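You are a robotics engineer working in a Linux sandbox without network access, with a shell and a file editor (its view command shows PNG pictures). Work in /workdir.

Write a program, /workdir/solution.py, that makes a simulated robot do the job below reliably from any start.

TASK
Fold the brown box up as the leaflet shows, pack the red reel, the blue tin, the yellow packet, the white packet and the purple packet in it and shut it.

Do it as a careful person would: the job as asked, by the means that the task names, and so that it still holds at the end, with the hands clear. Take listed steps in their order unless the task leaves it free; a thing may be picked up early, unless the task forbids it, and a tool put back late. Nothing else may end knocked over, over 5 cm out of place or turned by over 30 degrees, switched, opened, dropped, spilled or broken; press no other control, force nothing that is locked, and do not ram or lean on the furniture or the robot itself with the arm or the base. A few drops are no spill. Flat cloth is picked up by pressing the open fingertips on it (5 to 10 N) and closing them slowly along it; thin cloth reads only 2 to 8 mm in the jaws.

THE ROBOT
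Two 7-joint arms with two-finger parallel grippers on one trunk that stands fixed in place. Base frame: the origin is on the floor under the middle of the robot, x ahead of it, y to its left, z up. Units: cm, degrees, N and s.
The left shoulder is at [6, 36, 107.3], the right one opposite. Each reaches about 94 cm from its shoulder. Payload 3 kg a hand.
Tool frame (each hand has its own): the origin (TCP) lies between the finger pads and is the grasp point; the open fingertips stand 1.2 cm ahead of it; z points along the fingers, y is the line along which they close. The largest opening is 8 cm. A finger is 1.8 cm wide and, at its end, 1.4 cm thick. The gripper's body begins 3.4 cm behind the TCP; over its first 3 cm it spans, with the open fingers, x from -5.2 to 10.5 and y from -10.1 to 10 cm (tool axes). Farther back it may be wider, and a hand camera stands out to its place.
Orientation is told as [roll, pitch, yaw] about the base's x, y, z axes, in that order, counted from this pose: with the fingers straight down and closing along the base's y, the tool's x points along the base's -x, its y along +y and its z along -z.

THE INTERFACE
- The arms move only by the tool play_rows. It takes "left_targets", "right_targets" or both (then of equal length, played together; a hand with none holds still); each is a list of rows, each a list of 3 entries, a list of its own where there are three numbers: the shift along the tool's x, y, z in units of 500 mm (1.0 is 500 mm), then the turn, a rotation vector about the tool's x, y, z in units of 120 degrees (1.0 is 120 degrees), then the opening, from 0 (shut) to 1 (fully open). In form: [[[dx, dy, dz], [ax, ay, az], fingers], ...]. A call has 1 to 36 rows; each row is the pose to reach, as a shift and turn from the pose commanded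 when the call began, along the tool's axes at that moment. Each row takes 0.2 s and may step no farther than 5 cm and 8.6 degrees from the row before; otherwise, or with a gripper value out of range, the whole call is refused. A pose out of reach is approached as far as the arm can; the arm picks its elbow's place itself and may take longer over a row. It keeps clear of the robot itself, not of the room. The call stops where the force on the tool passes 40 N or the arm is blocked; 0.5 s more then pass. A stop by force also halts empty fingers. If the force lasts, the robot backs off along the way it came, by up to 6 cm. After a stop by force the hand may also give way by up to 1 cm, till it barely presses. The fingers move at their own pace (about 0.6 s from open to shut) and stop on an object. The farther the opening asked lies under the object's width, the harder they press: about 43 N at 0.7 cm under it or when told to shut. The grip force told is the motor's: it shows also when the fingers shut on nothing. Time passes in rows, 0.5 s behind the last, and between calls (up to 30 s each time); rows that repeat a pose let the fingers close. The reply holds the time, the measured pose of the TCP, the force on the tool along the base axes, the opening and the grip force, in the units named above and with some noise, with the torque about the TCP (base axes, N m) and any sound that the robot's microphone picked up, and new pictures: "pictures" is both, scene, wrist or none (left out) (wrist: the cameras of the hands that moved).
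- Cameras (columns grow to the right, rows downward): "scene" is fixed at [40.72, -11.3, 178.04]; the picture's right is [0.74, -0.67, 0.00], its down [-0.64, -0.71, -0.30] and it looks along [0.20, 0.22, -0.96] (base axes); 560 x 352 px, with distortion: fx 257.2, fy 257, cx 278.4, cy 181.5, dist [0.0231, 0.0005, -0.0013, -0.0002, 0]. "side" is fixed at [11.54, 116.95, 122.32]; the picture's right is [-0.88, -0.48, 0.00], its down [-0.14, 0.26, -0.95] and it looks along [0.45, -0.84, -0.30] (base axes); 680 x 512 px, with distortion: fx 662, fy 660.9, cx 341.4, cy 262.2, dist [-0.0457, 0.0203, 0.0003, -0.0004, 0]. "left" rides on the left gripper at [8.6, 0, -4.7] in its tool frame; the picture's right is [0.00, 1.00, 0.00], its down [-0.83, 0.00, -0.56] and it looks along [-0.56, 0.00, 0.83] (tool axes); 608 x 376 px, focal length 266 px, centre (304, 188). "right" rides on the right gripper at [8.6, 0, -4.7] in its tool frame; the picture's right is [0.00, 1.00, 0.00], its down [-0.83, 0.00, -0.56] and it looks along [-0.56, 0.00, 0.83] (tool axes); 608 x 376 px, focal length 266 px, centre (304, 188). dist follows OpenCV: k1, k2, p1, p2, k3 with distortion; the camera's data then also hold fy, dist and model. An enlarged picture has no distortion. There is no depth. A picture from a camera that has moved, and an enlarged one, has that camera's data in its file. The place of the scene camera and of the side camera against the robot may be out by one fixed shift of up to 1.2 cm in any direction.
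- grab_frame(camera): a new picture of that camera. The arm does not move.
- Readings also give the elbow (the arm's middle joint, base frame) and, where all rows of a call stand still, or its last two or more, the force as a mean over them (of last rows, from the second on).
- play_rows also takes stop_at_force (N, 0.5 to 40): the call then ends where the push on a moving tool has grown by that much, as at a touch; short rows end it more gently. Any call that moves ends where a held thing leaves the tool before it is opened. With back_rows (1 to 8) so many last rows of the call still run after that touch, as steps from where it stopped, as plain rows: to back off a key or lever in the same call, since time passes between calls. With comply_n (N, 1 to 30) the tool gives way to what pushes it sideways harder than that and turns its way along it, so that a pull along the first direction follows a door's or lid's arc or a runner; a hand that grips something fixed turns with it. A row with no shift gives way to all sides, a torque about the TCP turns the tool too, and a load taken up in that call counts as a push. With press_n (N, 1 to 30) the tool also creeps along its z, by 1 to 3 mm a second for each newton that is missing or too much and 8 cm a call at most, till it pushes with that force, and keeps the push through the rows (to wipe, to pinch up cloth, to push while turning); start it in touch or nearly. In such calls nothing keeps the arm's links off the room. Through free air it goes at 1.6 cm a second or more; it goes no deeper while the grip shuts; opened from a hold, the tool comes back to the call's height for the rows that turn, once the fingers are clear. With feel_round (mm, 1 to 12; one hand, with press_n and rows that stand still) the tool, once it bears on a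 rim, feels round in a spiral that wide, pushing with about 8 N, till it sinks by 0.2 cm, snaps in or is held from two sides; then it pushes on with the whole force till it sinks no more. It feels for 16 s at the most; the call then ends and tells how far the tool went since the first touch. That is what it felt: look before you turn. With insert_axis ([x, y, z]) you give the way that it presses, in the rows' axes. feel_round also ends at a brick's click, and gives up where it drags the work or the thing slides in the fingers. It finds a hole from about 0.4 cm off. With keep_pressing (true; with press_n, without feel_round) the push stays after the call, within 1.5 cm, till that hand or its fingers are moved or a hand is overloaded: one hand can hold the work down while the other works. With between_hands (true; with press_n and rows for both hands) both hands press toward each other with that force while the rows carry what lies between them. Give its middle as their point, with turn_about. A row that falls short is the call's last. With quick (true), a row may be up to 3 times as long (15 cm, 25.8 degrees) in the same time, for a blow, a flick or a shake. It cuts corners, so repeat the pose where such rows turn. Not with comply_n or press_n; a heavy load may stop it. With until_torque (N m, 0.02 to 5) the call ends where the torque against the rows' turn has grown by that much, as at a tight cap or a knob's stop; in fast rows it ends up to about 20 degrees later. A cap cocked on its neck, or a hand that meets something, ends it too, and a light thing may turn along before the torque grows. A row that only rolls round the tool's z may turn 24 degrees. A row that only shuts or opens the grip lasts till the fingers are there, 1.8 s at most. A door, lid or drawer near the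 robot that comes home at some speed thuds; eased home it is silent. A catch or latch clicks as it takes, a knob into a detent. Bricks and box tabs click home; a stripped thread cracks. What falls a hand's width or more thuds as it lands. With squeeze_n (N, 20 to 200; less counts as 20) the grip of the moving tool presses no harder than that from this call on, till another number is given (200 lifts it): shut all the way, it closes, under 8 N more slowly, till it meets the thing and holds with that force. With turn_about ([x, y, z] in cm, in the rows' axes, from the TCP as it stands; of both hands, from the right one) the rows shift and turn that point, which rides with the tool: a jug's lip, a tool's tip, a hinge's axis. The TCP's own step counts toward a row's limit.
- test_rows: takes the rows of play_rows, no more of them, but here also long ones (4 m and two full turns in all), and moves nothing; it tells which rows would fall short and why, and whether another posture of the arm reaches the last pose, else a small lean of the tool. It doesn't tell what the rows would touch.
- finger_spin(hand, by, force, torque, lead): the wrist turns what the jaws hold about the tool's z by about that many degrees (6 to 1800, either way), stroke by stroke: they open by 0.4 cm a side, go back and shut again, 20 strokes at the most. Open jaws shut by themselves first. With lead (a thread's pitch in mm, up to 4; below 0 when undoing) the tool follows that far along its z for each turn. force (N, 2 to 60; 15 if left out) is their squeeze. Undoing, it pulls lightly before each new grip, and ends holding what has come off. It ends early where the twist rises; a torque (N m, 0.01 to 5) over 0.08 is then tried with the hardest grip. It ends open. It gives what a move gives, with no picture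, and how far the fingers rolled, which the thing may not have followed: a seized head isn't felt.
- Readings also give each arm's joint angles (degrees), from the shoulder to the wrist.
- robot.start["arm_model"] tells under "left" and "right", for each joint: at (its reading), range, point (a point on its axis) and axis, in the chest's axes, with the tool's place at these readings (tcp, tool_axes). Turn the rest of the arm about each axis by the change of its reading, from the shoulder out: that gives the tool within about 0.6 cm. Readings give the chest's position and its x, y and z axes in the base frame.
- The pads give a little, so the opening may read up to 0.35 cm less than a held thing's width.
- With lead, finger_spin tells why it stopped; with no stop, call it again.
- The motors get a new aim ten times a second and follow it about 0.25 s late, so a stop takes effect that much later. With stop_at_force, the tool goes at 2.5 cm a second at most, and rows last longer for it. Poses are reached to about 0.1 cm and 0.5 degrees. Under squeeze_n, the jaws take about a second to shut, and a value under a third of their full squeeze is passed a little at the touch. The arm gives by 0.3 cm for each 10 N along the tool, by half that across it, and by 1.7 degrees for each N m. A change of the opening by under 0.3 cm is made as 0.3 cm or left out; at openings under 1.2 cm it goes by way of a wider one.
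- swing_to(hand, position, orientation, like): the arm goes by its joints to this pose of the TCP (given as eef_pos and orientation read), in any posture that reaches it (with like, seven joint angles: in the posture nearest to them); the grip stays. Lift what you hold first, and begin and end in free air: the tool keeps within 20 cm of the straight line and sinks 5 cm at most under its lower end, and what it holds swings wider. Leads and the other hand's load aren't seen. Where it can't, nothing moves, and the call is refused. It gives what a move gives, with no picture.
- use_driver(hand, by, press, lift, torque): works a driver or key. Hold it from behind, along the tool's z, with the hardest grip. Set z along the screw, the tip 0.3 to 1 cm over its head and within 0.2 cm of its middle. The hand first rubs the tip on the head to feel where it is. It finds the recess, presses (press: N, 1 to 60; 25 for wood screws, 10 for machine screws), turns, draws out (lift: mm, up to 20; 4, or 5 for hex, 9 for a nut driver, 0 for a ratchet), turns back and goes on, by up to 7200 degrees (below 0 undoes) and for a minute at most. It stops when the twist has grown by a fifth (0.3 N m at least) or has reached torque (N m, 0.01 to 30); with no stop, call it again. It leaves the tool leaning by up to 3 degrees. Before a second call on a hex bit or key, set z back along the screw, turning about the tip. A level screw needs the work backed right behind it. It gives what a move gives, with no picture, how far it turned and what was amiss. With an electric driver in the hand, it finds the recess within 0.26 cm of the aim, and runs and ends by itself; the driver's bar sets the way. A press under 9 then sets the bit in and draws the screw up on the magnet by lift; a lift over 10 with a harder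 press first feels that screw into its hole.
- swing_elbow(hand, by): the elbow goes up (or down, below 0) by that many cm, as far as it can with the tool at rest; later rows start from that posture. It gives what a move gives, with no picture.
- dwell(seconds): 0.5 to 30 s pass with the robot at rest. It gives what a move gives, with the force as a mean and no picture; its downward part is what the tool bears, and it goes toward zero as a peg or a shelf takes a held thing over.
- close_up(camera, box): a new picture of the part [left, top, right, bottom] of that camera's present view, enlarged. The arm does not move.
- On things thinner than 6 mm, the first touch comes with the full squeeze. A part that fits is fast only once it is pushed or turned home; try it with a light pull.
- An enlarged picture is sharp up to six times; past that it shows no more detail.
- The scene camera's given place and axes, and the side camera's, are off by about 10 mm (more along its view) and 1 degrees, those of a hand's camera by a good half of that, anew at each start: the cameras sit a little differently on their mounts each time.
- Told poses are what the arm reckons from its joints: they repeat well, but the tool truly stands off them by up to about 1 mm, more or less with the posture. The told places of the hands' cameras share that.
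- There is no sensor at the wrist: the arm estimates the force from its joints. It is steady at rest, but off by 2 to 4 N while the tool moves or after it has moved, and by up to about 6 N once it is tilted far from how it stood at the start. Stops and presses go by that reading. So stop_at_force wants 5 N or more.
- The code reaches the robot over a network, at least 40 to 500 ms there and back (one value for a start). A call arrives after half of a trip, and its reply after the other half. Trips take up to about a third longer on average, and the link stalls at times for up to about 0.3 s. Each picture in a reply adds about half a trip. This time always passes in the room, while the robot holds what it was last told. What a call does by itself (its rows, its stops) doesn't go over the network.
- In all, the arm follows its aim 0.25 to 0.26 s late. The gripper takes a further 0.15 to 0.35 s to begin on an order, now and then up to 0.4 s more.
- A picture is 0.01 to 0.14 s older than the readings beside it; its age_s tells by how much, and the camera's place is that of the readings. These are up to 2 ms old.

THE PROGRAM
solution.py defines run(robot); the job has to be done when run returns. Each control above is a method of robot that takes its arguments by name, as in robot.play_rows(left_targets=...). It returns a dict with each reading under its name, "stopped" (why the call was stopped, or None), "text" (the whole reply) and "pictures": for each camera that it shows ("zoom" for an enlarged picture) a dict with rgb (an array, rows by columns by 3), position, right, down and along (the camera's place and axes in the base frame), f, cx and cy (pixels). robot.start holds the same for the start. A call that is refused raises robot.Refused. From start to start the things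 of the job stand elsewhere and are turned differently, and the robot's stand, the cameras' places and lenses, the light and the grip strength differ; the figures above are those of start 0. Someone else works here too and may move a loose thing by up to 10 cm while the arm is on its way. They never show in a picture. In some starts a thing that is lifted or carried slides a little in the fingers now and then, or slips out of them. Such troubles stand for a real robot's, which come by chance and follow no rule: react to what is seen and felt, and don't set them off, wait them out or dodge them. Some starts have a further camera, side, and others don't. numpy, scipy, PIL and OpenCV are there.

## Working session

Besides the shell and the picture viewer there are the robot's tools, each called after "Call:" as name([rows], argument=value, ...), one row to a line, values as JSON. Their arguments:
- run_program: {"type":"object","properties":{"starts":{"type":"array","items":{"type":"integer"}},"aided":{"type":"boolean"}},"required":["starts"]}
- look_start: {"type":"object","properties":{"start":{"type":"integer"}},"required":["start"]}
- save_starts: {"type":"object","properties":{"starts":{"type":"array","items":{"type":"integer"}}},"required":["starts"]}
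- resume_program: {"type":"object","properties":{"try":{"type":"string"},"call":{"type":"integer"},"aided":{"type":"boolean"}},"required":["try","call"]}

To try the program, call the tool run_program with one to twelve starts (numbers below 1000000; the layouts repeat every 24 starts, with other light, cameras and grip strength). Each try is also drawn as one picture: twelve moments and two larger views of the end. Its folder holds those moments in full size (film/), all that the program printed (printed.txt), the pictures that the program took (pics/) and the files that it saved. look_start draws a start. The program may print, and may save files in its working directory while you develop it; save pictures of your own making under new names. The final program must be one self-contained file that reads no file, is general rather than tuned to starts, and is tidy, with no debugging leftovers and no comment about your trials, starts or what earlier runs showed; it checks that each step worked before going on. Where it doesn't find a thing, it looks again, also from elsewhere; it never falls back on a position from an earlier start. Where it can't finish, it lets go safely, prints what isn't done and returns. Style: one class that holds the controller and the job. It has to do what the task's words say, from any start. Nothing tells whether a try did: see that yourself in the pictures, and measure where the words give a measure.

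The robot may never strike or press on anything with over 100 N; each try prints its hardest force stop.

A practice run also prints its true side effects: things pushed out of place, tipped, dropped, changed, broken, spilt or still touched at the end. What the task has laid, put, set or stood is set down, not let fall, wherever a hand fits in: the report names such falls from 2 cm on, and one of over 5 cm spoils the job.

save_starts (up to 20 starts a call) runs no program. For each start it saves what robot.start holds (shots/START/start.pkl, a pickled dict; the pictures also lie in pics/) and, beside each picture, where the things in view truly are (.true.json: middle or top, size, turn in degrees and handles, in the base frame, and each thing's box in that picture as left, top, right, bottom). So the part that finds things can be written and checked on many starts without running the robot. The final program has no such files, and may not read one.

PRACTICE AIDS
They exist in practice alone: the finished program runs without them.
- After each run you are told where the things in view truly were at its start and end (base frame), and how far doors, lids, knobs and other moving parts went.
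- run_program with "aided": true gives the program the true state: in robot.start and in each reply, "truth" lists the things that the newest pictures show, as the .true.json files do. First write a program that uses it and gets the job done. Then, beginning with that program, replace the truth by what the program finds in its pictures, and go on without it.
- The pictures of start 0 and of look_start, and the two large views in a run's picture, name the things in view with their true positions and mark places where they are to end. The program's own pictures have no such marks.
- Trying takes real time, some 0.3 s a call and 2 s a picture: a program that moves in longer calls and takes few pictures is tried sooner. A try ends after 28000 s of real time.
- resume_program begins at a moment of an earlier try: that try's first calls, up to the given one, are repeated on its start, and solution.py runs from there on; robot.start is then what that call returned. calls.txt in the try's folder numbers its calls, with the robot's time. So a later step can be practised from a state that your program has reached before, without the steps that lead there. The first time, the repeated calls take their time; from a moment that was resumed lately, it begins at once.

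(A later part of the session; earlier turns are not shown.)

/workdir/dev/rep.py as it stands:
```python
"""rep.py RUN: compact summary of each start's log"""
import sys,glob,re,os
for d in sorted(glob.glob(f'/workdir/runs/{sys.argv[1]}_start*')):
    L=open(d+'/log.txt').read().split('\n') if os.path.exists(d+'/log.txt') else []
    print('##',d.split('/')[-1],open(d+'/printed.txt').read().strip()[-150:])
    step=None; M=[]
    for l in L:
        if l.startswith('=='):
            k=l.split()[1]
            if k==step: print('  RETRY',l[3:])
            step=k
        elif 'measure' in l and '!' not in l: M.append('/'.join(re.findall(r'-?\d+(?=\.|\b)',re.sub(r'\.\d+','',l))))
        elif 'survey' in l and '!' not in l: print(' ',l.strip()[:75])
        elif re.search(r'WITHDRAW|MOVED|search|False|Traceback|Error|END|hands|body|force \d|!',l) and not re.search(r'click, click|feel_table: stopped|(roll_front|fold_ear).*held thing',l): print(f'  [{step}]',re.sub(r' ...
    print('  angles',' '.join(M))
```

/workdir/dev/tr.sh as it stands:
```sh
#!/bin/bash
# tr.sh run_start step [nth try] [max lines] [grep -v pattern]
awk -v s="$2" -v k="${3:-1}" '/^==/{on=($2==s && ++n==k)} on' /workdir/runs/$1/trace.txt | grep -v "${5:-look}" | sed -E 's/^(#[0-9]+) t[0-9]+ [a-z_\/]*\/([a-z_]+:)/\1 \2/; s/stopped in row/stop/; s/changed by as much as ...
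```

Call:
run_program(starts=[25,27,29,32], aided=true)

```text
start 25: the program ran to its end; ended at 1493 s after 571 calls; force stops 2, the hardest at 40 N; side effects: none; picture: runs/071_start25/film.png
truly, at the start (base frame, cm): brown box middle [69.3, -9.6, 74.1], turned -171.0 degrees; red reel middle [74.8, 30.7, 74.9], turned -60.0 degrees; brown box inside top [69.3, -9.8, 74.3], turned -171.0 degrees; blue tin middle [56.8, 18.6, 74.9], turned 160.0 degrees; yellow packet middle [74.1, 18.8, 74.9], turned 111.0 degrees; white packet middle [60.7, -52.4, 74.8], turned 4.0 degrees; purple packet middle [78.6, -60.8, 74.9], turned 29.0 degrees; brown box right lid wing middle [61.2, -33.7, 74.1], turned to 0.0 degrees (shut 90.0, open 0.0); brown box right back ear middle [58.4, -22.7, 74.1], turned to 0.0 degrees (shut 90.0, open 0.0); brown box lid middle [72.7, -31.5, 74.1], turned to 0.0 degrees (shut 90.0, open 0.0); brown box lid flap middle [74.3, -41.7, 74.1], turned to 0.0 degrees (shut 90.0, open 0.0); brown box back wall middle [71.1, -20.8, 74.1], turned to -0.0 degrees (shut 90.0, open 0.0); brown box inner wall middle [66.7, 7.4, 74.1], turned to -0.0 degrees (shut 90.0, open 0.0); brown box right side middle [56.7, -11.6, 74.1], turned to 0.0 degrees (shut 90.0, open 0.0); brown box wall top middle [67.1, 4.5, 74.1], turned to -0.0 degrees (shut 90.0, open 0.0); brown box left lid wing middle [84.4, -30.0, 74.1], turned to 0.0 degrees (shut 90.0, open 0.0)
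truly, at the end (base frame, cm): brown box middle [56.6, 15.7, 74.1], turned 180.0 degrees; red reel middle [60.9, 12.5, 75.2], turned -98.0 degrees; brown box inside top [56.6, 15.5, 74.3], turned 180.0 degrees; blue tin middle [52.4, 12.5, 75.2], turned 116.0 degrees; yellow packet middle [51.5, 19.0, 75.2], turned 90.0 degrees; white packet middle [56.8, 17.9, 75.1], turned 90.0 degrees; purple packet middle [62.0, 19.2, 75.2], turned 88.0 degrees; brown box wall top middle [56.6, 24.0, 79.5], turned to 89.0 degrees (shut 90.0, open 0.0); brown box front wall middle [56.7, 24.4, 76.8], turned to 89.5 degrees (shut 90.0, open 0.0); brown box inner wall middle [56.6, 23.6, 76.9], turned to 90.2 degrees (shut 90.0, open 0.0); brown box left front ear middle [63.8, 23.9, 76.8], turned to 89.6 degrees (shut 90.0, open 0.0); brown box right front ear middle [49.5, 24.1, 76.7], turned to 89.6 degrees (shut 90.0, open 0.0); brown box lid flap middle [56.5, 7.0, 95.9], turned to -42.1 degrees (shut 90.0, open 0.0); brown box left side middle [66.7, 15.6, 76.8], turned to 90.5 degrees (shut 90.0, open 0.0); brown box left lid wing middle [66.0, 7.8, 85.9], turned to 96.0 degrees (shut 90.0, open 0.0); brown box lid middle [56.5, 5.8, 86.1], turned to 55.6 degrees (shut 90.0, open 0.0)
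truly, parts that move: brown box right lid wing turns from 90 (shut) to 0 (open) degrees: 0 at the start, 0 to 159.6 on the way, 94.5 at the end; brown box right back ear turns from 90 (shut) to 0 (open) degrees: 0 at the start, -40.9 to 160.3 on the way, 89.9 at the end; brown box lid turns from 90 (shut) to 0 (open) degrees: 0 at the start, -1.8 to 93.5 on the way, 55.6 at the end; brown box lid flap turns from 90 (shut) to 0 (open) degrees: 0 at the start, -71.3 to 135.6 on the way, -42.1 at the end; brown box back wall turns from 90 (shut) to 0 (open) degrees: -0 at the start, -0 to 91.3 on the way, 85.2 at the end; brown box inner wall turns from 90 (shut) to 0 (open) degrees: -0 at the start, -0 to 109.2 on the way, 90.2 at the end; brown box right side turns from 90 (shut) to 0 (open) degrees: 0 at the start, 0 to 150 on the way, 89.3 at the end; brown box wall top turns from 90 (shut) to 0 (open) degrees: -0 at the start, -0 to 98.1 on the way, 89 at the end
Stopped, as the lid doesn't stay folded. Not done: shut the box, push the box onto the table

start 27: the program ran to its end; ended at 1291 s after 523 calls; force stops 2, the hardest at 43 N; side effects: none; picture: runs/071_start27/film.png
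truly, at the start (base frame, cm): brown box middle [62.9, 11.7, 74.1], turned 154.0 degrees; red reel middle [63.2, 49.9, 74.9], turned -84.0 degrees; brown box inside top [62.9, 11.5, 74.3], turned 154.0 degrees; blue tin middle [52.9, 36.6, 74.9], turned -113.0 degrees; yellow packet middle [83.8, 41.9, 74.9], turned -116.0 degrees; white packet middle [67.5, -44.6, 74.8], turned 16.0 degrees; purple packet middle [67.7, -23.5, 74.9], turned -171.0 degrees; brown box right front ear middle [56.3, 27.4, 74.1], turned to -0.0 degrees (shut 90.0, open 0.0); brown box left lid wing middle [63.8, -13.7, 74.1], turned to 0.0 degrees (shut 90.0, open 0.0); brown box left back ear middle [69.6, -4.0, 74.1], turned to 0.0 degrees (shut 90.0, open 0.0); brown box inner wall middle [70.4, 27.2, 74.1], turned to -0.0 degrees (shut 90.0, open 0.0); brown box wall top middle [69.1, 24.6, 74.1], turned to -0.0 degrees (shut 90.0, open 0.0); brown box lid middle [53.4, -8.3, 74.1], turned to -0.0 degrees (shut 90.0, open 0.0); brown box front wall middle [67.8, 21.9, 74.1], turned to -0.0 degrees (shut 90.0, open 0.0); brown box right side middle [51.4, 17.2, 74.1], turned to 0.0 degrees (shut 90.0, open 0.0); brown box lid flap middle [48.9, -17.6, 74.1], turned to 0.0 degrees (shut 90.0, open 0.0)
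truly, at the end (base frame, cm): brown box middle [50.7, 18.6, 74.1], turned 179.0 degrees; red reel middle [55.1, 15.2, 75.2], turned -120.0 degrees; brown box inside top [50.7, 18.4, 74.3], turned 179.0 degrees; blue tin middle [46.7, 15.1, 75.2], turned -156.0 degrees; yellow packet middle [45.7, 21.4, 75.2], turned -90.0 degrees; white packet middle [51.0, 20.5, 75.1], turned 89.0 degrees; purple packet middle [56.2, 21.7, 75.2], turned -92.0 degrees; brown box wall top middle [50.9, 27.0, 79.5], turned to 90.3 degrees (shut 90.0, open 0.0); brown box inner wall middle [50.8, 26.6, 76.8], turned to 88.9 degrees (shut 90.0, open 0.0); brown box front wall middle [50.9, 27.3, 76.8], turned to 89.5 degrees (shut 90.0, open 0.0); brown box left front ear middle [58.1, 26.8, 76.8], turned to 89.6 degrees (shut 90.0, open 0.0); brown box left side middle [60.9, 18.5, 76.8], turned to 89.8 degrees (shut 90.0, open 0.0); brown box left lid wing middle [60.0, 3.2, 86.0], turned to 96.1 degrees (shut 90.0, open 0.0); brown box lid flap middle [50.5, -1.0, 93.2], turned to 74.8 degrees (shut 90.0, open 0.0); brown box left back ear middle [57.9, 10.4, 76.8], turned to 94.8 degrees (shut 90.0, open 0.0); brown box lid middle [50.5, 1.7, 84.7], turned to 15.8 degrees (shut 90.0, open 0.0)
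truly, parts that move: brown box right front ear turns from 90 (shut) to 0 (open) degrees: -0 at the start, -28.9 to 147.4 on the way, 89.6 at the end; brown box left lid wing turns from 90 (shut) to 0 (open) degrees: 0 at the start, 0 to 162.7 on the way, 96.1 at the end; brown box left back ear turns from 90 (shut) to 0 (open) degrees: 0 at the start, -43.4 to 161.9 on the way, 94.8 at the end; brown box inner wall turns from 90 (shut) to 0 (open) degrees: -0 at the start, -0 to 105 on the way, 88.9 at the end; brown box wall top turns from 90 (shut) to 0 (open) degrees: -0 at the start, -0 to 98.5 on the way, 90.3 at the end; brown box lid turns from 90 (shut) to 0 (open) degrees: -0 at the start, -1.8 to 41.3 on the way, 15.8 at the end; brown box front wall turns from 90 (shut) to 0 (open) degrees: -0 at the start, -0.7 to 90.7 on the way, 89.5 at the end; brown box right side turns from 90 (shut) to 0 (open) degrees: 0 at the start, 0 to 147.1 on the way, 89.3 at the end
Stopped, as the box can't be made out. Not done: shut the box, push the box onto the table

start 29: the program ran to its end; ended at 521 s after 252 calls; force stops 2, the hardest at 102 N; side effects: none; picture: runs/071_start29/film.png
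truly, at the start (base frame, cm): brown box middle [62.3, -7.5, 74.1], turned -164.0 degrees; red reel middle [76.2, 18.7, 74.9], turned -156.0 degrees; brown box inside top [62.4, -7.7, 74.3], turned -164.0 degrees; blue tin middle [85.2, 23.4, 74.9], turned -127.0 degrees; yellow packet middle [54.5, 33.5, 74.9], turned 17.0 degrees; white packet middle [73.6, -56.6, 74.8], turned -136.0 degrees; purple packet middle [61.3, -57.2, 74.9], turned -104.0 degrees; brown box right lid wing middle [57.1, -32.3, 74.1], turned to 0.0 degrees (shut 90.0, open 0.0); brown box lid middle [68.3, -28.8, 74.1], turned to 0.0 degrees (shut 90.0, open 0.0); brown box lid flap middle [71.1, -38.7, 74.1], turned to 0.0 degrees (shut 90.0, open 0.0); brown box right back ear middle [53.1, -21.8, 74.1], turned to 0.0 degrees (shut 90.0, open 0.0); brown box back wall middle [65.4, -18.4, 74.1], turned to -0.0 degrees (shut 90.0, open 0.0); brown box inner wall middle [57.6, 9.1, 74.1], turned to -0.0 degrees (shut 90.0, open 0.0); brown box left lid wing middle [79.7, -25.9, 74.1], turned to 0.0 degrees (shut 90.0, open 0.0); brown box wall top middle [58.4, 6.3, 74.1], turned to -0.0 degrees (shut 90.0, open 0.0); brown box left front ear middle [71.6, 6.8, 74.1], turned to -0.0 degrees (shut 90.0, open 0.0)
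truly, at the end (base frame, cm): brown box middle [54.9, 4.3, 74.1], turned -175.0 degrees; red reel middle [76.2, 18.7, 74.9], turned -156.0 degrees; brown box inside top [54.9, 4.1, 74.3], turned -175.0 degrees; blue tin middle [80.8, 27.7, 74.9], turned -127.0 degrees; yellow packet middle [54.5, 37.7, 74.9], turned 17.0 degrees; white packet middle [73.6, -56.6, 74.8], turned -136.0 degrees; purple packet middle [61.3, -57.2, 74.9], turned -104.0 degrees; brown box right front ear middle [46.7, 12.3, 77.0], turned to 85.3 degrees (shut 90.0, open 0.0); brown box lid flap middle [57.5, -28.0, 74.5], turned to 0.5 degrees (shut 90.0, open 0.0); brown box left front ear middle [61.6, 13.6, 77.0], turned to 82.9 degrees (shut 90.0, open 0.0); brown box wall top middle [53.7, 18.6, 74.2], turned to 0.6 degrees (shut 90.0, open 0.0); brown box front wall middle [54.0, 15.6, 74.2], turned to 0.1 degrees (shut 90.0, open 0.0); brown box inner wall middle [53.5, 21.5, 74.2], turned to -0.0 degrees (shut 90.0, open 0.0); brown box lid middle [56.6, -17.7, 74.4], turned to -2.2 degrees (shut 90.0, open 0.0); brown box right lid wing middle [44.9, -19.0, 74.4], turned to 0.0 degrees (shut 90.0, open 0.0); brown box right side middle [44.5, 3.5, 76.8], turned to 85.0 degrees (shut 90.0, open 0.0)
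truly, parts that move: brown box right lid wing turns from 90 (shut) to 0 (open) degrees: 0 at the start, 0 to 0 on the way, 0 at the end; brown box lid turns from 90 (shut) to 0 (open) degrees: 0 at the start, -2.2 to 6.7 on the way, -2.2 at the end; brown box lid flap turns from 90 (shut) to 0 (open) degrees: 0 at the start, 0 to 0.5 on the way, 0.5 at the end; brown box right back ear turns from 90 (shut) to 0 (open) degrees: 0 at the start, -27.9 to 0 on the way, -5.6 at the end; brown box back wall turns from 90 (shut) to 0 (open) degrees: -0 at the start, -0 to 22.5 on the way, 2.5 at the end; brown box inner wall turns from 90 (shut) to 0 (open) degrees: -0 at the start, -0 to -0 on the way, -0 at the end; brown box left lid wing turns from 90 (shut) to 0 (open) degrees: 0 at the start, 0 to 7.4 on the way, 1.3 at the end; brown box wall top turns from 90 (shut) to 0 (open) degrees: -0 at the start, -0 to 1.2 on the way, 0.6 at the end
Stopped, as the near back ear doesn't stay folded. Not done: fold the near back ear, fold the front, fold the far wing, fold the near wing, fold the flap, fold the back, pack the yellow packet, pack the purple packet, pack the white packet, pack the red reel, pack the blue tin, shut the box, push the box onto the table

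start 32: the program ran to its end; ended at 1652 s after 662 calls; force stops 3, the hardest at 40 N; side effects: none; picture: runs/071_start32/film.png
truly, at the start (base frame, cm): brown box middle [61.9, 3.7, 74.1], turned -153.0 degrees; red reel middle [60.6, 33.4, 74.9], turned -113.0 degrees; brown box inside top [62.0, 3.5, 74.3], turned -153.0 degrees; blue tin middle [72.0, 31.1, 74.9], turned 172.0 degrees; yellow packet middle [79.8, 27.7, 74.9], turned 117.0 degrees; white packet middle [53.6, -22.0, 74.8], turned -155.0 degrees; purple packet middle [59.4, -37.6, 74.9], turned -49.0 degrees; brown box inner wall middle [54.1, 19.1, 74.1], turned to -0.0 degrees (shut 90.0, open 0.0); brown box wall top middle [55.4, 16.5, 74.1], turned to -0.0 degrees (shut 90.0, open 0.0); brown box front wall middle [56.8, 13.8, 74.1], turned to -0.0 degrees (shut 90.0, open 0.0); brown box left front ear middle [68.3, 19.5, 74.1], turned to -0.0 degrees (shut 90.0, open 0.0); brown box right back ear middle [55.5, -12.1, 74.1], turned to 0.0 degrees (shut 90.0, open 0.0); brown box right side middle [50.4, -2.1, 74.1], turned to 0.0 degrees (shut 90.0, open 0.0); brown box right lid wing middle [61.5, -21.7, 74.1], turned to 0.0 degrees (shut 90.0, open 0.0); brown box right front ear middle [45.4, 8.0, 74.1], turned to -0.0 degrees (shut 90.0, open 0.0); brown box back wall middle [67.0, -6.4, 74.1], turned to -0.0 degrees (shut 90.0, open 0.0)
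truly, at the end (base frame, cm): brown box middle [51.2, 13.3, 74.1], turned 180.0 degrees; red reel middle [55.6, 10.3, 75.2], turned -149.0 degrees; brown box inside top [51.2, 13.1, 74.3], turned 180.0 degrees; blue tin middle [47.1, 10.3, 75.2], turned 130.0 degrees; yellow packet middle [46.1, 16.6, 75.2], turned 91.0 degrees; white packet middle [51.5, 15.6, 75.1], turned -89.0 degrees; purple packet middle [56.7, 16.9, 75.2], turned -91.0 degrees; brown box lid flap middle [51.3, 17.4, 91.5], turned to -38.7 degrees (shut 90.0, open 0.0); brown box wall top middle [51.3, 21.6, 79.5], turned to 89.6 degrees (shut 90.0, open 0.0); brown box front wall middle [51.3, 21.9, 76.8], turned to 89.5 degrees (shut 90.0, open 0.0); brown box inner wall middle [51.3, 21.2, 76.8], turned to 89.6 degrees (shut 90.0, open 0.0); brown box lid middle [51.2, 10.4, 84.4], turned to 60.2 degrees (shut 90.0, open 0.0); brown box left front ear middle [58.5, 21.5, 76.8], turned to 89.6 degrees (shut 90.0, open 0.0); brown box left lid wing middle [60.7, 11.8, 82.9], turned to 95.6 degrees (shut 90.0, open 0.0); brown box right front ear middle [44.1, 21.6, 76.7], turned to 89.6 degrees (shut 90.0, open 0.0); brown box right lid wing middle [41.7, 12.0, 82.9], turned to 93.8 degrees (shut 90.0, open 0.0)
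truly, parts that move: brown box inner wall turns from 90 (shut) to 0 (open) degrees: -0 at the start, -0 to 104.6 on the way, 89.6 at the end; brown box wall top turns from 90 (shut) to 0 (open) degrees: -0 at the start, -0 to 98.5 on the way, 89.6 at the end; brown box front wall turns from 90 (shut) to 0 (open) degrees: -0 at the start, -0.6 to 90.6 on the way, 89.5 at the end; brown box left front ear turns from 90 (shut) to 0 (open) degrees: -0 at the start, -37.4 to 146.9 on the way, 89.6 at the end; brown box right back ear turns from 90 (shut) to 0 (open) degrees: 0 at the start, -28 to 161.4 on the way, 90.7 at the end; brown box right side turns from 90 (shut) to 0 (open) degrees: 0 at the start, 0 to 146.9 on the way, 89.5 at the end; brown box right lid wing turns from 90 (shut) to 0 (open) degrees: 0 at the start, 0 to 158.6 on the way, 93.8 at the end; brown box right front ear turns from 90 (shut) to 0 (open) degrees: -0 at the start, -28.1 to 145.7 on the way, 89.6 at the end
Stopped, as the lid doesn't stay folded. Not done: shut the box, push the box onto the table
```

```bash
cd /workdir; python3 dev/rep.py 071 | cut -c1-200 | head -90
```

```text
## 071_start25 Stopped, as the lid doesn't stay folded. Not done: shut the box, push the box onto the table
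  #23 t44 survey [ 69.35  -9.51 188.87] table 74.01 edge 51.16 n[1795] [69.3,
  [2] #75 MOVED brown box [55.7, 1.8, 74.2] -> [57.9, 1.9, 80.5] in fold_side/crease/bend_far
  [2] #76 MOVED brown box [57.9, 1.9, 80.5] -> [60.4, 2.0, 83.0] in fold_side/crease/bend_far
  [2] #78 MOVED brown box [60.4, 2.0, 83.0] -> [56.6, 1.9, 78.3] in fold_side/crease/bend_far
  [4] #130 WITHDRAW the far front ear doesn't stay folded ['attempt', 'f', 'fold']
  RETRY 4 fold the far front ear (call 134, t 357)
  [5] #179 WITHDRAW the near front ear doesn't stay folded ['attempt', 'f', 'fold']
  RETRY 5 fold the near front ear (call 183, t 463)
  [9] #297 MOVED brown box [55.5, 1.9, 74.5] -> [58.1, 2.0, 80.7] in fold_wing/crease/bend_far
  [9] #298 MOVED brown box [58.1, 2.0, 80.7] -> [60.8, 2.0, 83.0] in fold_wing/crease/bend_far
  [9] #300 MOVED brown box [60.8, 2.0, 83.0] -> [57.0, 2.1, 78.6] in fold_wing/crease/bend_far
  [13] #375 ! pack/put: stopped in row 9 (left hand): changed by as much as was asked
  [14] #398 ! pack/put: stopped in row 9 (right hand): changed by as much as was asked
  [15] #421 ! pack/put: stopped in row 9 (right hand): changed by as much as was asked
  [18] #484 ! shut: stopped in row 5 (right hand): passed its limit at 40 N
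  [18] #487 WITHDRAW a hand was stopped ['attempt', 'f', 'fold', 'shut', 'go', 'move']
  RETRY 18 shut the box (call 491, t 1306)
  [18] #506 ! shut: stopped in row 5 (right hand): passed its limit at 40 N
  [18] #509 WITHDRAW a hand was stopped ['attempt', 'f', 'fold', 'shut', 'go', 'move']
  RETRY 18 shut the box (call 513, t 1350)
  [18] #525 MOVED brown box [56.1, 8.6, 74.1] -> [56.1, 10.2, 74.1] in shut
  [18] #539 WITHDRAW the lid doesn't stay folded ['attempt', 'f', 'fold']
  RETRY 18 shut the box (call 543, t 1424)
  [18] #553 MOVED brown box [56.2, 12.6, 74.1] -> [56.3, 14.2, 74.1] in shut
  [18] #567 WITHDRAW the lid doesn't stay folded ['attempt', 'f', 'fold']
  [18] END call 571 t 1492
  angles 88/88 88 0/-2 0/-2 84/84 0/-7 0/-7 84/85 96 88 92/89 92/97 92/94 76/79 36 0/-0 0/-0 0/54 68/54 0/55
## 071_start27 Stopped, as the box can't be made out. Not done: shut the box, push the box onto the table
  #23 t41 survey [ 63.02  11.73 154.29] table 74.02 edge 46.21 n[1792] [63.0,
  [2] #64 MOVED brown box [50.8, 2.2, 74.2] -> [53.1, 2.4, 80.5] in fold_side/crease/bend_far
  [2] #65 MOVED brown box [53.1, 2.4, 80.5] -> [55.6, 2.3, 83.1] in fold_side/crease/bend_far
  [2] #67 MOVED brown box [55.6, 2.3, 83.1] -> [51.8, 2.4, 78.3] in fold_side/crease/bend_far
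  [4] #124 WITHDRAW the far front ear doesn't stay folded ['attempt', 'f', 'fold']
  RETRY 4 fold the far front ear (call 128, t 320)
  [9] #257 force 36 in fold_wing/crease/bend_far
  [9] #258 MOVED brown box [50.8, 2.1, 74.4] -> [53.4, 2.2, 80.7] in fold_wing/crease/bend_far
  [9] #258 force 34 in fold_wing/crease/bend_far
  [9] #259 MOVED brown box [53.4, 2.2, 80.7] -> [56.1, 2.1, 83.0] in fold_wing/crease/bend_far
  [9] #259 force 34 in fold_wing/crease/bend_far
  [9] #261 MOVED brown box [56.1, 2.1, 83.0] -> [52.3, 2.3, 78.6] in fold_wing/crease/bend_far
  [13] #347 ! pack/put: stopped in row 9 (left hand): changed by as much as was asked
  [16] #413 ! pack/put: stopped in row 9 (left hand): changed by as much as was asked
  [17] #436 ! pack/put: stopped in row 9 (left hand): changed by as much as was asked
  [18] #455 ! shut: stopped in row 5 (right hand): passed its limit at 42 N
  [18] #458 WITHDRAW a hand was stopped ['attempt', 'f', 'fold', 'shut', 'go', 'move']
  RETRY 18 shut the box (call 462, t 1168)
  [18] #477 ! shut: stopped in row 5 (right hand): passed its limit at 43 N
  [18] #480 WITHDRAW a hand was stopped ['attempt', 'f', 'fold', 'shut', 'go', 'move']
  [18] #482 MOVED brown box [50.5, 6.0, 75.0] -> [50.5, 8.3, 74.1] in withdraw/withdraw/lift
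  RETRY 18 shut the box (call 484, t 1210)
  [18] #496 MOVED brown box [50.5, 8.5, 74.1] -> [50.6, 10.1, 74.1] in shut
  [18] #502 MOVED brown box [50.7, 12.1, 74.1] -> [50.7, 14.4, 74.1] in shut
  [18] #503 MOVED brown box [50.7, 14.4, 74.1] -> [50.7, 18.5, 74.2] in shut
  [18] #510 WITHDRAW the box can't be made out ['attempt', 'f', 'fold', 'look', 'look']
  RETRY 18 shut the box (call 514, t 1282)
  [18] #518 WITHDRAW the box can't be made out ['attempt', 'f', 'fold', 'look', 'look']
  [18] END call 522 t 1291
  angles 88/88 84 0/-0 0/-0 80/83 84/84 92 92 92/89 96/96 92/95 76/78 36 0/-0 0/-0
## 071_start29 pack the yellow packet, pack the purple packet, pack the white packet, pack the red reel, pack the blue tin, shut the box, push the box onto the table
  #23 t38 survey [ 62.33  -7.42 195.78] table 73.99 edge 46.03 n[1748] [62.4,
  [2] #62 MOVED brown box [50.5, 1.8, 74.2] -> [52.7, 2.0, 80.5] in fold_side/crease/bend_far
  [2] #63 MOVED brown box [52.7, 2.0, 80.5] -> [55.3, 2.0, 83.1] in fold_side/crease/bend_far
  [2] #65 MOVED brown box [55.3, 2.0, 83.1] -> [51.4, 1.9, 78.3] in fold_side/crease/bend_far
  [7] #152 ! fold_ear: stopped in row 5 (left hand): passed its limit at 102 N
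  [7] #155 WITHDRAW a hand was stopped ['attempt', 'f', 'fold', 'fold_ear', 'go', 'move']
  RETRY 7 fold the near back ear (call 159, t 358)
  [7] #176 ! fold_ear: stopped in row 5 (left hand): passed its limit at 40 N
  [7] #179 WITHDRAW a hand was stopped ['attempt', 'f', 'fold', 'fold_ear', 'go', 'move']
  RETRY 7 fold the near back ear (call 183, t 397)
  [7] #202 MOVED brown box [50.2, 1.8, 74.1] -> [54.7, 4.7, 74.2] in fold_ear
  [7] #214 WITHDRAW the near back ear doesn't stay folded ['attempt', 'f', 'fold']
  RETRY 7 fold the near back ear (call 218, t 461)
  [7] #236 MOVED brown box [50.3, 1.9, 74.1] -> [54.7, 4.4, 74.1] in fold_ear
  [7] #248 WITHDRAW the near back ear doesn't stay folded ['attempt', 'f', 'fold']
  [7] END call 252 t 521
  angles 88/86 84 84/83 84/85 88 0 0 0 0 0
## 071_start32 Stopped, as the lid doesn't stay folded. Not done: shut the box, push the box onto the table
  #23 t42 survey [ 61.93   3.56 206.74] table 74.03 edge 46.11 n[1748] [62.0,
  [2] #84 MOVED brown box [50.3, 2.0, 74.2] -> [52.6, 2.1, 80.5] in fold_side/crease/bend_far
  [2] #85 MOVED brown box [52.6, 2.1, 80.5] -> [55.1, 2.1, 83.0] in fold_side/crease/bend_far
  [2] #87 MOVED brown box [55.1, 2.1, 83.0] -> [51.3, 2.1, 78.3] in fold_side/crease/bend_far
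  [3] #114 ! fold_side/crease: stopped in row 4 (right hand): passed its limit at 40 N
  [3] #117 WITHDRAW a hand was stopped ['f', 'fold', 'fold_side', 'crease', 'go', 'move']
  [3] #118 MOVED brown box [50.5, 2.0, 74.2] -> [54.5, 1.7, 74.2] in withdraw/withdraw/grip
  RETRY 3 fold the near side (call 121, t 311)
  [3] #217 WITHDRAW the box can't be drawn to the table's edge ['attempt', 'f', 'fold', 'lay_out']
  RETRY 3 fold the near side (call 221, t 500)
  [4] #254 WITHDRAW the far front ear doesn't stay folded ['attempt', 'f', 'fold']
  RETRY 4 fold the far front ear (call 258, t 588)
```

```bash
cd /workdir && python3 dev/rep.py 071 | cut -c1-200 | tail -22 | grep -v "MOVED.*bend\|put: st"; grep -h "passed its limit" runs/05[4-9]*/log.txt runs/06*/log.txt runs/071*/log.txt | grep -v "latch\|shut" | cut -c1-120; dev/tr.sh 071_start29 7 1 8;  dev/tr.sh 071_start29 7 2 30 "look\|withdraw\|travel" | head -8; dev/tr.sh 071_start25 4 1 12
```

```text
  RETRY 3 fold the near side (call 121, t 311)
  [3] #217 WITHDRAW the box can't be drawn to the table's edge ['attempt', 'f', 'fold', 'lay_out']
  RETRY 3 fold the near side (call 221, t 500)
  [4] #254 WITHDRAW the far front ear doesn't stay folded ['attempt', 'f', 'fold']
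  RETRY 4 fold the far front ear (call 258, t 588)
  [18] #575 MOVED brown box [51.4, 2.1, 75.6] -> [51.2, 3.6, 74.2] in shut
  [18] #575 ! shut: stopped in row 5 (right hand): passed its limit at 40 N
  [18] #578 WITHDRAW a hand was stopped ['attempt', 'f', 'fold', 'shut', 'go', 'move']
  RETRY 18 shut the box (call 582, t 1466)
  [18] #597 ! shut: stopped in row 5 (right hand): passed its limit at 40 N
  [18] #600 WITHDRAW a hand was stopped ['attempt', 'f', 'fold', 'shut', 'go', 'move']
  RETRY 18 shut the box (call 604, t 1509)
  [18] #630 WITHDRAW the lid doesn't stay folded ['attempt', 'f', 'fold']
  RETRY 18 shut the box (call 634, t 1584)
  [18] #658 WITHDRAW the lid doesn't stay folded ['attempt', 'f', 'fold']
  [18] END call 662 t 1652
  angles 88/87 76/75 76 84 0/-2 0/-2 84/85 84/84 92 88 92/89 92/95 88/94 80/78 36 0/-0 0/-0 0/54 68/54 40/60
   #189 ! lay_out/drag: stopped in row 5 (left hand): the force on the tool passed its limit at 40 N (the readings are f
   #230 ! : stopped in row 7 (left hand): the force on the tool passed its limit at 47 N (the readings are from after th
   #236 ! : stopped in row 3 (left hand): the force on the tool passed its limit at 46 N (the readings are from after th
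   #264 ! roll_front: stopped in row 6 (left hand): the force on the tool passed its limit at 40 N (the readings are fro
   #292 ! roll_front: stopped in row 6 (left hand): the force on the tool passed its limit at 43 N (the readings are fro
   #46 ! clear_table/lay_out/drag: stopped in row 5 (left hand): the force on the tool passed its limit at 40 N (the rea
   #270 ! fold_flap/crease: stopped in row 10 (right hand): the force on the tool passed its limit at 77 N (the readings
   #351 ! raise_back: stopped in row 6 (right hand): the force on the tool passed its limit at 62 N (the readings are fr
   #372 ! raise_back: stopped in row 6 (right hand): the force on the tool passed its limit at 57 N (the readings are fr
   #403 ! raise_back: stopped in row 7 (right hand): the force on the tool passed its limit at 59 N (the readings are fr
   #434 ! raise_back: stopped in row 5 (right hand): the force on the tool passed its limit at 47 N (the readings are fr
   #50 ! clear_table/lay_out/drag: stopped in row 5 (right hand): the force on the tool passed its limit at 40 N (the re
   #331 ! fold_flap/crease: stopped in row 11 (right hand): the force on the tool passed its limit at 41 N (the readings
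   #370 ! raise_back: stopped in row 11 (right hand): the force on the tool passed its limit at 49 N (the readings are f
   #391 ! raise_back: stopped in row 6 (left hand): the force on the tool passed its limit at 54 N (the readings are fro
   #126 ! fold_ear: stopped in row 4 (right hand): passed its limit at 40 N 
   #152 ! fold_ear: stopped in row 5 (left hand): passed its limit at 102 N 
   #176 ! fold_ear: stopped in row 5 (left hand): passed its limit at 40 N 
   #114 ! fold_side/crease: stopped in row 4 (right hand): passed its limit at 40 N 
== 7 fold the near back ear
#149 t344 travel:316 L(-0.0,-7.0,10.8) F1,0,-1 w7.8 e21 R(13.5,12.7,10.7) F-1,1,-2 w1.4 e17 
#150 t346 travel:323 L(0.1,-7.0,1.0) F1,0,0 w7.8 e23 R(13.5,12.6,8.8) F0,1,-1 w1.4 e16 
#151 t347 fold_ear:1039 L(0.0,-7.0,0.3) F6,-5,20 w7.8 e23 B51.0,1.7,74.1,179,0 
#152 t349 fold_ear:1040 R(13.5,12.7,4.3) F-2,1,-1 w1.6 e14 B51.0,1.7,74.1,180,0 rBaEa=-6 rSi=83 ! stop 5 (left hand): passed its limit at 102 N 
#156 grip:1278 L(0.0,-7.0,0.3) F1,-1,1 w7.8 e23 B51.1,1.7,74.1,180,0 
#157 lift:1279 L(-0.0,-7.0,11.6) F-1,1,0 w7.8 e20 B51.1,1.7,74.2,180,0 BaWa=2 rBaEa=-8
#158 grip:1278 R(13.6,12.7,4.3) F0,0,0 w4.6 e14 B52.0,2.0,74.2,-178,0 
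== 7 fold the near back ear
#166 t370 drag:806 L(-0.0,-16.9,0.6) F0,0,-1 w0.0 e32 R(0.1,23.0,0.3) F2,3,11 w0.0 e30 B52.0,2.0,74.2,-178,1 
#167 t372 drag:811 L(-0.1,-17.0,0.6) F-1,-2,0 w0.0 e31 R(-0.1,22.9,0.3) F-5,1,9 w0.0 e28 B50.3,2.0,74.2,180,1 
#168 lift:812 L(-0.1,-17.0,11.6) F0,0,-1 w0.0 e28 R(0.0,22.9,10.8) F-2,1,-1 w0.0 e25 B50.3,2.0,74.2,180,0 
#175 t386 fold_ear:1039 L(-0.0,-7.0,0.3) F0,0,2 w7.8 e21 B50.3,2.0,74.1,180,0 
#176 t388 fold_ear:1040 R(13.6,12.6,3.7) F0,1,-2 w1.5 e11 B50.2,1.9,74.1,-180,0 rSi=85 ! stop 5 (left hand): passed its limit at 40 N 
== 4 fold the far front ear
#115 t316 travel:316 L(-13.6,-12.4,10.9) F1,0,0 w1.7 e43 R(-0.0,7.1,10.8) F-2,-1,-1 w8.0 e47 
#116 t318 travel:323 L(-13.6,-12.4,8.9) F0,1,0 w1.7 e43 R(-0.0,7.1,1.0) F0,-1,2 w8.0 e48 
#117 t320 fold_ear:1039 R(-0.0,7.0,0.3) F5,6,19 w8.0 e48 B55.9,1.7,74.1,-180,0 BaWa=-0
#118 t322 fold_ear:1040 L(-14.1,-12.5,4.4) F-6,-2,17 w1.6 e45 lFrEa=-14 lSi=77
#119 t325 fold_ear:1041 L(-9.2,-8.4,3.3) F0,2,-2 w4.5 e52 B56.2,1.3,74.1,177,0 lFrEa=-7 lSi=92
#120 t327 fold_ear:1043 L(-8.8,-7.9,3.5) F0,0,-1 w3.4 e51 B56.2,1.4,74.1,177,0 lFrEa=7 lSi=100
#121 t329 fold_ear:1043 L(-9.0,-7.0,3.4) F-1,0,-2 w2.8 e51 B56.2,1.4,74.1,178,0 lFrEa=0 lSi=103
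#122 t331 fold_ear:1044 L(-9.3,-6.3,3.4) F1,0,-2 w2.2 e51 lFrEa=-2
#123 t336 wait:1045 L(-9.4,-6.3,3.4) F1,0,-1 w2.2 e51 R(-0.2,7.0,0.3) F1,5,18 w8.0 e48 lSi=101
#124 t339 fold_ear:1046 L(-8.8,-7.9,3.4) F-1,1,-2 w3.4 e52 B56.1,1.5,74.1,178,0 lFrEa=3 lSi=98
#125 t342 fold_ear:1047 L(-10.8,-10.5,6.9) F0,0,-1 w4.5 e51 lFrEa=-2 lSi=88
```

```bash
cd /workdir && grep -h "passed its limit" runs/06[0-6]*/log.txt | head -3 | cut -c1-420; dev/tr.sh 071_start32 3 1 14; dev/tr.sh 071_start32 3 2 12 | tail -8; dev/tr.sh 067_start26 6 1 6
```

```text
   #236 ! : stopped in row 3 (left hand): the force on the tool passed its limit at 46 N (the readings are from after the stop); the commanded pose is now the measured one
   #491 ! shut: stopped in row 8 (right hand): the force on the tool passed its limit at 45 N (the readings are from after the stop); the commanded pose is now the measured one
   #228 ! roll_front/latch_front: stopped in row 5 (left hand): the force on the tool passed its limit at 47 N (the readings are from after the stop); the commanded pose is now the measured one
== 3 fold the near side
#110 travel:316 L(17.8,-0.0,11.0) F-2,-1,1 w3.1 e21 R(-4.5,1.0,10.8) F-1,1,0 w8.0 e48 
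#111 travel:323 L(17.9,0.0,3.1) F-1,1,3 w3.1 e32 R(-4.6,1.0,1.0) F0,2,1 w8.0 e48 
#112 t290 crease:993 R(-4.6,1.0,0.2) F3,6,20 w8.0 e49 
#113 t298 crease:994 L(8.0,0.0,3.2) F1,0,3 w3.1 e31 B50.3,2.0,74.1,179,0 rBaEa=-4 rSi=131
#114 t299 crease:994 L(7.4,0.0,2.8) F0,0,6 w3.1 e31 B50.5,2.0,74.1,179,0 rFrEa=-4 rSi=137 ! stop 4 (right hand): passed its limit at 40 N 
#118 grip:1278 L(7.5,0.1,2.8) F-1,0,1 w6.1 e31 B54.5,1.7,74.2,178,0 BaWa=2 rBaEa=-1 rFrEa=-1 rSi=81
#119 lift:1279 L(7.4,0.1,10.8) F0,1,0 w6.1 e22 B54.9,1.7,74.1,178,0 rSi=76
#120 grip:1278 R(-4.8,0.9,0.2) F-1,1,2 w8.0 e49 
#121 lift:1279 R(-4.7,0.9,11.6) F-1,0,-2 w8.0 e48 
#129 t328 drag:811 L(-0.3,-16.9,0.3) F-8,0,16 w0.0 e23 R(-2.2,22.9,0.6) F-1,0,0 w0.0 e29 B50.8,1.9,74.2,-178,0 
#130 lift:812 L(-0.0,-17.1,10.6) F0,-3,0 w0.0 e21 R(-2.1,22.9,11.6) F1,0,-1 w0.0 e27 B50.7,1.9,74.2,-178,0 
#135 travel:316 L(-0.0,-17.0,10.6) F-2,-1,4 w0.0 e20 R(-0.2,22.9,11.6) F-2,0,0 w0.0 e25 
#136 travel:323 L(0.1,-17.0,1.1) F-1,-3,1 w0.0 e23 R(-0.2,22.9,2.1) F0,0,0 w0.0 e27 
#137 t342 drag:806 L(0.0,-17.0,0.3) F2,-6,20 w0.0 e24 R(-0.2,22.9,0.6) F1,-1,1 w0.0 e28 
#138 t345 drag:811 L(-0.0,-16.9,0.3) F1,-3,18 w0.0 e24 R(-0.2,22.9,0.7) F-2,1,0 w0.0 e27 
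#139 lift:812 L(-0.0,-17.0,10.6) F-1,0,2 w0.0 e20 R(-0.1,23.0,11.6) F0,0,-2 w0.0 e23 
#144 travel:316 L(0.0,-17.1,10.6) F-1,-1,3 w0.0 e19 R(-0.2,22.9,11.6) F0,-1,1 w0.0 e24 
== 6 fold the near front ear
#122 t279 travel:316 L(13.3,-12.8,12.0) F0,0,1 w4.8 e43 q[-77, 43, 81, 161, -84, 20, -12] R(-0.1,8.6,11.4) F1,2,-1 w8.0 e41 q[-34, 44, 68, 125, -56, 52, -103]  ! left hand out of reach: row 
#123 swing:362 L(15.4,-12.5,10.9) F-1,1,2 w4.8 e29 
#124 swing:362 R(-0.0,7.0,10.8) F0,0,-1 w8.0 e29 
#125 t283 travel:323 L(15.4,-12.6,8.9) F0,1,2 w4.5 e36 R(-0.0,7.0,1.0) F1,0,-1 w8.0 e30 
#126 t284 fold_ear:1032 R(-0.0,7.0,0.3) F2,3,0 w8.0 e30 B50.9,2.2,74.2,179,0  ! stop 4 (right hand): passed its limit at 40 N 
```

```bash
cd /workdir && dev/tr.sh 071_start27 8 1 32; dev/tr.sh 071_start27 12 1 16;  dev/tr.sh 071_start27 18 1 8
```

```text
== 8 fold the front
#209 t499 travel:316 L(8.1,-22.3,11.0) F0,0,-1 w0.0 e54 R(-10.9,6.4,10.8) F0,0,1 w4.1 e43 
#210 t501 travel:323 L(8.1,-22.4,4.0) F0,0,0 w0.0 e50 R(-10.9,6.4,6.9) F0,0,1 w4.1 e44 
#211 t503 roll_front:1077 R(-10.9,6.4,1.2) F-1,1,1 w4.1 e44 
#212 t506 roll_front:1078 R(-10.2,6.4,1.2) F-1,0,1 w0.3 e43 B50.6,1.9,74.2,179,0 lSi=90
#213 t508 roll_front:1079 R(-10.3,6.4,1.2) F2,3,14 w0.3 e44 B50.7,2.0,74.2,179,0 
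#214 t515 roll_front:1084 L(8.2,-12.1,9.3) F0,-3,-1 w0.0 e46 B50.7,1.8,74.2,-180,0 BaWa=2 FrWa=67 InWa=7 lFrEa=88 rFrEa=86 WaTo=8
#215 t518 roll_front:1086 L(8.2,-22.3,5.0) F-1,0,0 w0.0 e50 B50.8,2.0,74.2,179,0 FrWa=31 InWa=1 lFrEa=85 rFrEa=84 WaTo=1
#216 t522 travel:316 L(3.3,-23.1,10.9) F1,-1,0 w0.0 e30 
#217 t524 travel:323 L(3.3,-23.1,3.7) F0,-1,0 w0.0 e30 
#218 t528 roll_front:1088 L(3.3,-13.3,8.9) F-1,-1,0 w5.5 e28 B50.7,2.0,74.2,180,1 FrWa=81 InWa=4 lFrEa=89 rFrEa=88 WaTo=5
#219 t532 roll_front:1090 L(3.2,-7.5,5.7) F1,-3,4 w5.5 e27 B50.7,1.9,74.1,180,0 FrWa=91 InWa=13 lFrEa=97 rFrEa=97 WaTo=60
#220 t534 roll_front:1091 L(3.2,-7.3,5.1) F-2,-1,6 w5.5 e27 lFrEa=90 WaTo=70
#221 t536 roll_front:1092 L(3.2,-8.0,4.8) F1,2,5 w5.5 e9 FrWa=86 InWa=15 rFrEa=89 rSi=90 WaTo=94
#222 t538 roll_front:1094 L(3.1,-7.4,3.9) F-1,-4,10 w3.0 e9 B50.7,2.1,74.1,179,0 FrWa=90 InWa=28 WaTo=98
#223 t539 roll_front:1095 L(3.1,-7.7,3.3) F0,-1,10 w2.1 e9 B50.8,2.0,74.1,179,0 InWa=52
#224 t542 latch_front:1108 L(3.1,-7.6,2.1) F0,2,15 w2.3 e9 InWa=60
#225 t546 latch_front:1109 L(3.2,-7.5,1.0) F5,-1,22 w2.9 e8 InWa=62 WaTo=96
#226 t548 latch_front:1110 L(3.2,-7.5,1.0) F9,-7,31 w2.9 e8 
#227 wait:1111 L(3.2,-7.5,1.0) F8,-6,30 w2.9 e8 R(-10.3,6.3,1.1) F-2,0,12 w0.3 e44 
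#228 t554 latch_front:1112 L(3.2,-7.5,1.6) F2,-2,1 w2.8 e9 B50.8,2.1,74.3,179,1 FrWa=89 InWa=60
#229 t558 latch_front:1114 L(3.2,-8.1,1.4) F-1,4,2 w2.1 e9 B50.8,2.3,74.2,179,0 InWa=77 WaTo=87
#230 t560 latch_front:1115 L(3.2,-8.1,1.3) F6,0,27 w2.1 e9 B50.8,2.3,74.1,179,0 InWa=78
#231 grip:1116 L(3.2,-8.0,1.4) F-1,2,1 w3.0 e9 B50.8,2.2,74.2,179,0 WaTo=82
#232 t566 latch_front:1117 L(3.2,-8.2,1.6) F0,3,0 w3.0 e8 B50.8,2.3,74.2,179,0 InWa=73 WaTo=88
#233 t570 latch_front:1118 L(3.2,-8.2,1.0) F4,-3,30 w3.0 e8 B50.8,2.3,74.1,179,0 WaTo=90
#234 t573 latch_front:1119 L(3.2,-8.2,1.6) F-1,2,-1 w3.0 e8 B50.8,2.3,74.2,178,0 WaTo=88
#235 t576 latch_front:1114 L(3.3,-8.3,1.5) F2,-1,4 w1.6 e9 B50.8,2.3,74.2,179,0 InWa=94 WaTo=75
#236 t578 latch_front:1115 L(3.2,-8.3,1.2) F6,-3,26 w1.6 e8 B50.8,2.3,74.1,178,0 InWa=97 WaTo=74
#237 grip:1116 L(3.2,-8.3,1.2) F1,0,1 w3.0 e8 B50.7,2.2,74.2,179,0 InWa=100 rSi=88
#238 t584 latch_front:1117 L(3.2,-8.3,1.6) F0,2,0 w3.0 e8 B50.8,2.2,74.2,179,0 InWa=78 WaTo=84
#239 t587 latch_front:1118 L(3.2,-8.2,1.0) F8,-3,30 w3.0 e8 B50.8,2.2,74.1,179,0 InWa=73 WaTo=90
== 12 fold the back
#317 t796 travel:316 L(-0.0,-8.2,10.8) F0,0,1 w3.0 e19 R(7.8,32.8,11.0) F0,1,1 w0.0 e51 
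#318 t798 travel:323 L(-0.0,-8.2,7.0) F1,0,1 w3.0 e20 R(7.7,32.8,3.0) F-1,0,1 w0.0 e48 
#319 t800 raise_back:1135 L(0.0,-8.2,1.6) F-1,0,2 w3.0 e21 
#320 t802 raise_back:1136 L(-0.1,-8.1,1.0) F4,-1,18 w3.0 e21 
#321 t805 grip:1137 L(-0.1,-8.2,1.0) F2,-1,15 w0.9 e21 B50.6,1.9,74.1,-180,0 WaTo=92
#322 t810 raise_back:1138 R(7.8,28.9,3.0) F0,1,0 w0.0 e74 B50.6,1.9,74.2,-180,0 Li=3
#323 t814 raise_back:1141 R(7.8,18.0,17.2) F0,1,-1 w0.0 e73 B50.6,1.9,74.4,-180,1 Li=12
#324 t818 raise_back:1142 R(7.8,13.3,4.3) F1,2,-1 w0.0 e73 B50.6,1.9,74.2,-180,0 BaWa=54 Li=7
#325 t819 raise_back:1143 R(7.8,12.4,2.1) F0,2,-1 w0.0 e74 B50.6,1.9,74.2,180,0 
#326 t822 raise_back:1144 R(7.8,9.2,3.8) F1,7,0 w0.0 e72 B50.6,2.0,74.4,180,1 BaWa=90
#327 t828 wait:1145 L(-0.2,-8.2,1.0) F2,-6,22 w0.9 e21 R(7.8,9.1,3.8) F1,6,0 w0.0 e72 B50.5,2.0,74.3,179,1 
#328 t834 raise_back:1146 R(7.8,35.7,9.1) F-1,1,1 w0.0 e51 B50.6,1.9,74.1,180,0 
#329 t837 grip:1147 L(-0.2,-8.2,1.0) F1,0,0 w4.0 e21 B50.6,1.9,74.1,-180,0 
#330 t839 lift:1148 L(0.0,-8.3,10.8) F-1,1,0 w4.0 e18 
== 18 shut the box
#447 t1140 travel:316 L(0.0,-11.2,11.0) F0,-2,-1 w5.1 e60 R(-0.0,31.6,11.2) F0,0,0 w6.0 e60 
#448 swing:362 L(0.0,-11.3,11.0) F0,-1,-1 w5.1 e31 
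#449 swing:362 R(-0.0,31.6,11.1) F-1,0,0 w6.0 e31 
#450 t1147 travel:323 L(-0.0,-11.2,4.3) F1,-1,0 w5.1 e35 R(0.0,31.7,3.7) F0,0,0 w6.0 e35 
#451 t1149 shut:1164 L(-0.0,-9.5,4.3) F-1,-3,-1 w5.1 e35 B50.8,1.9,74.1,-180,0 
#452 t1152 shut:1165 R(0.0,15.7,3.6) F0,2,1 w6.0 e42 BaWa=58
#453 t1156 shut:1166 R(-0.0,8.6,7.6) F0,10,0 w6.0 e39 B50.8,1.8,75.5,-180,9 BaWa=91 rBaEa=96
```

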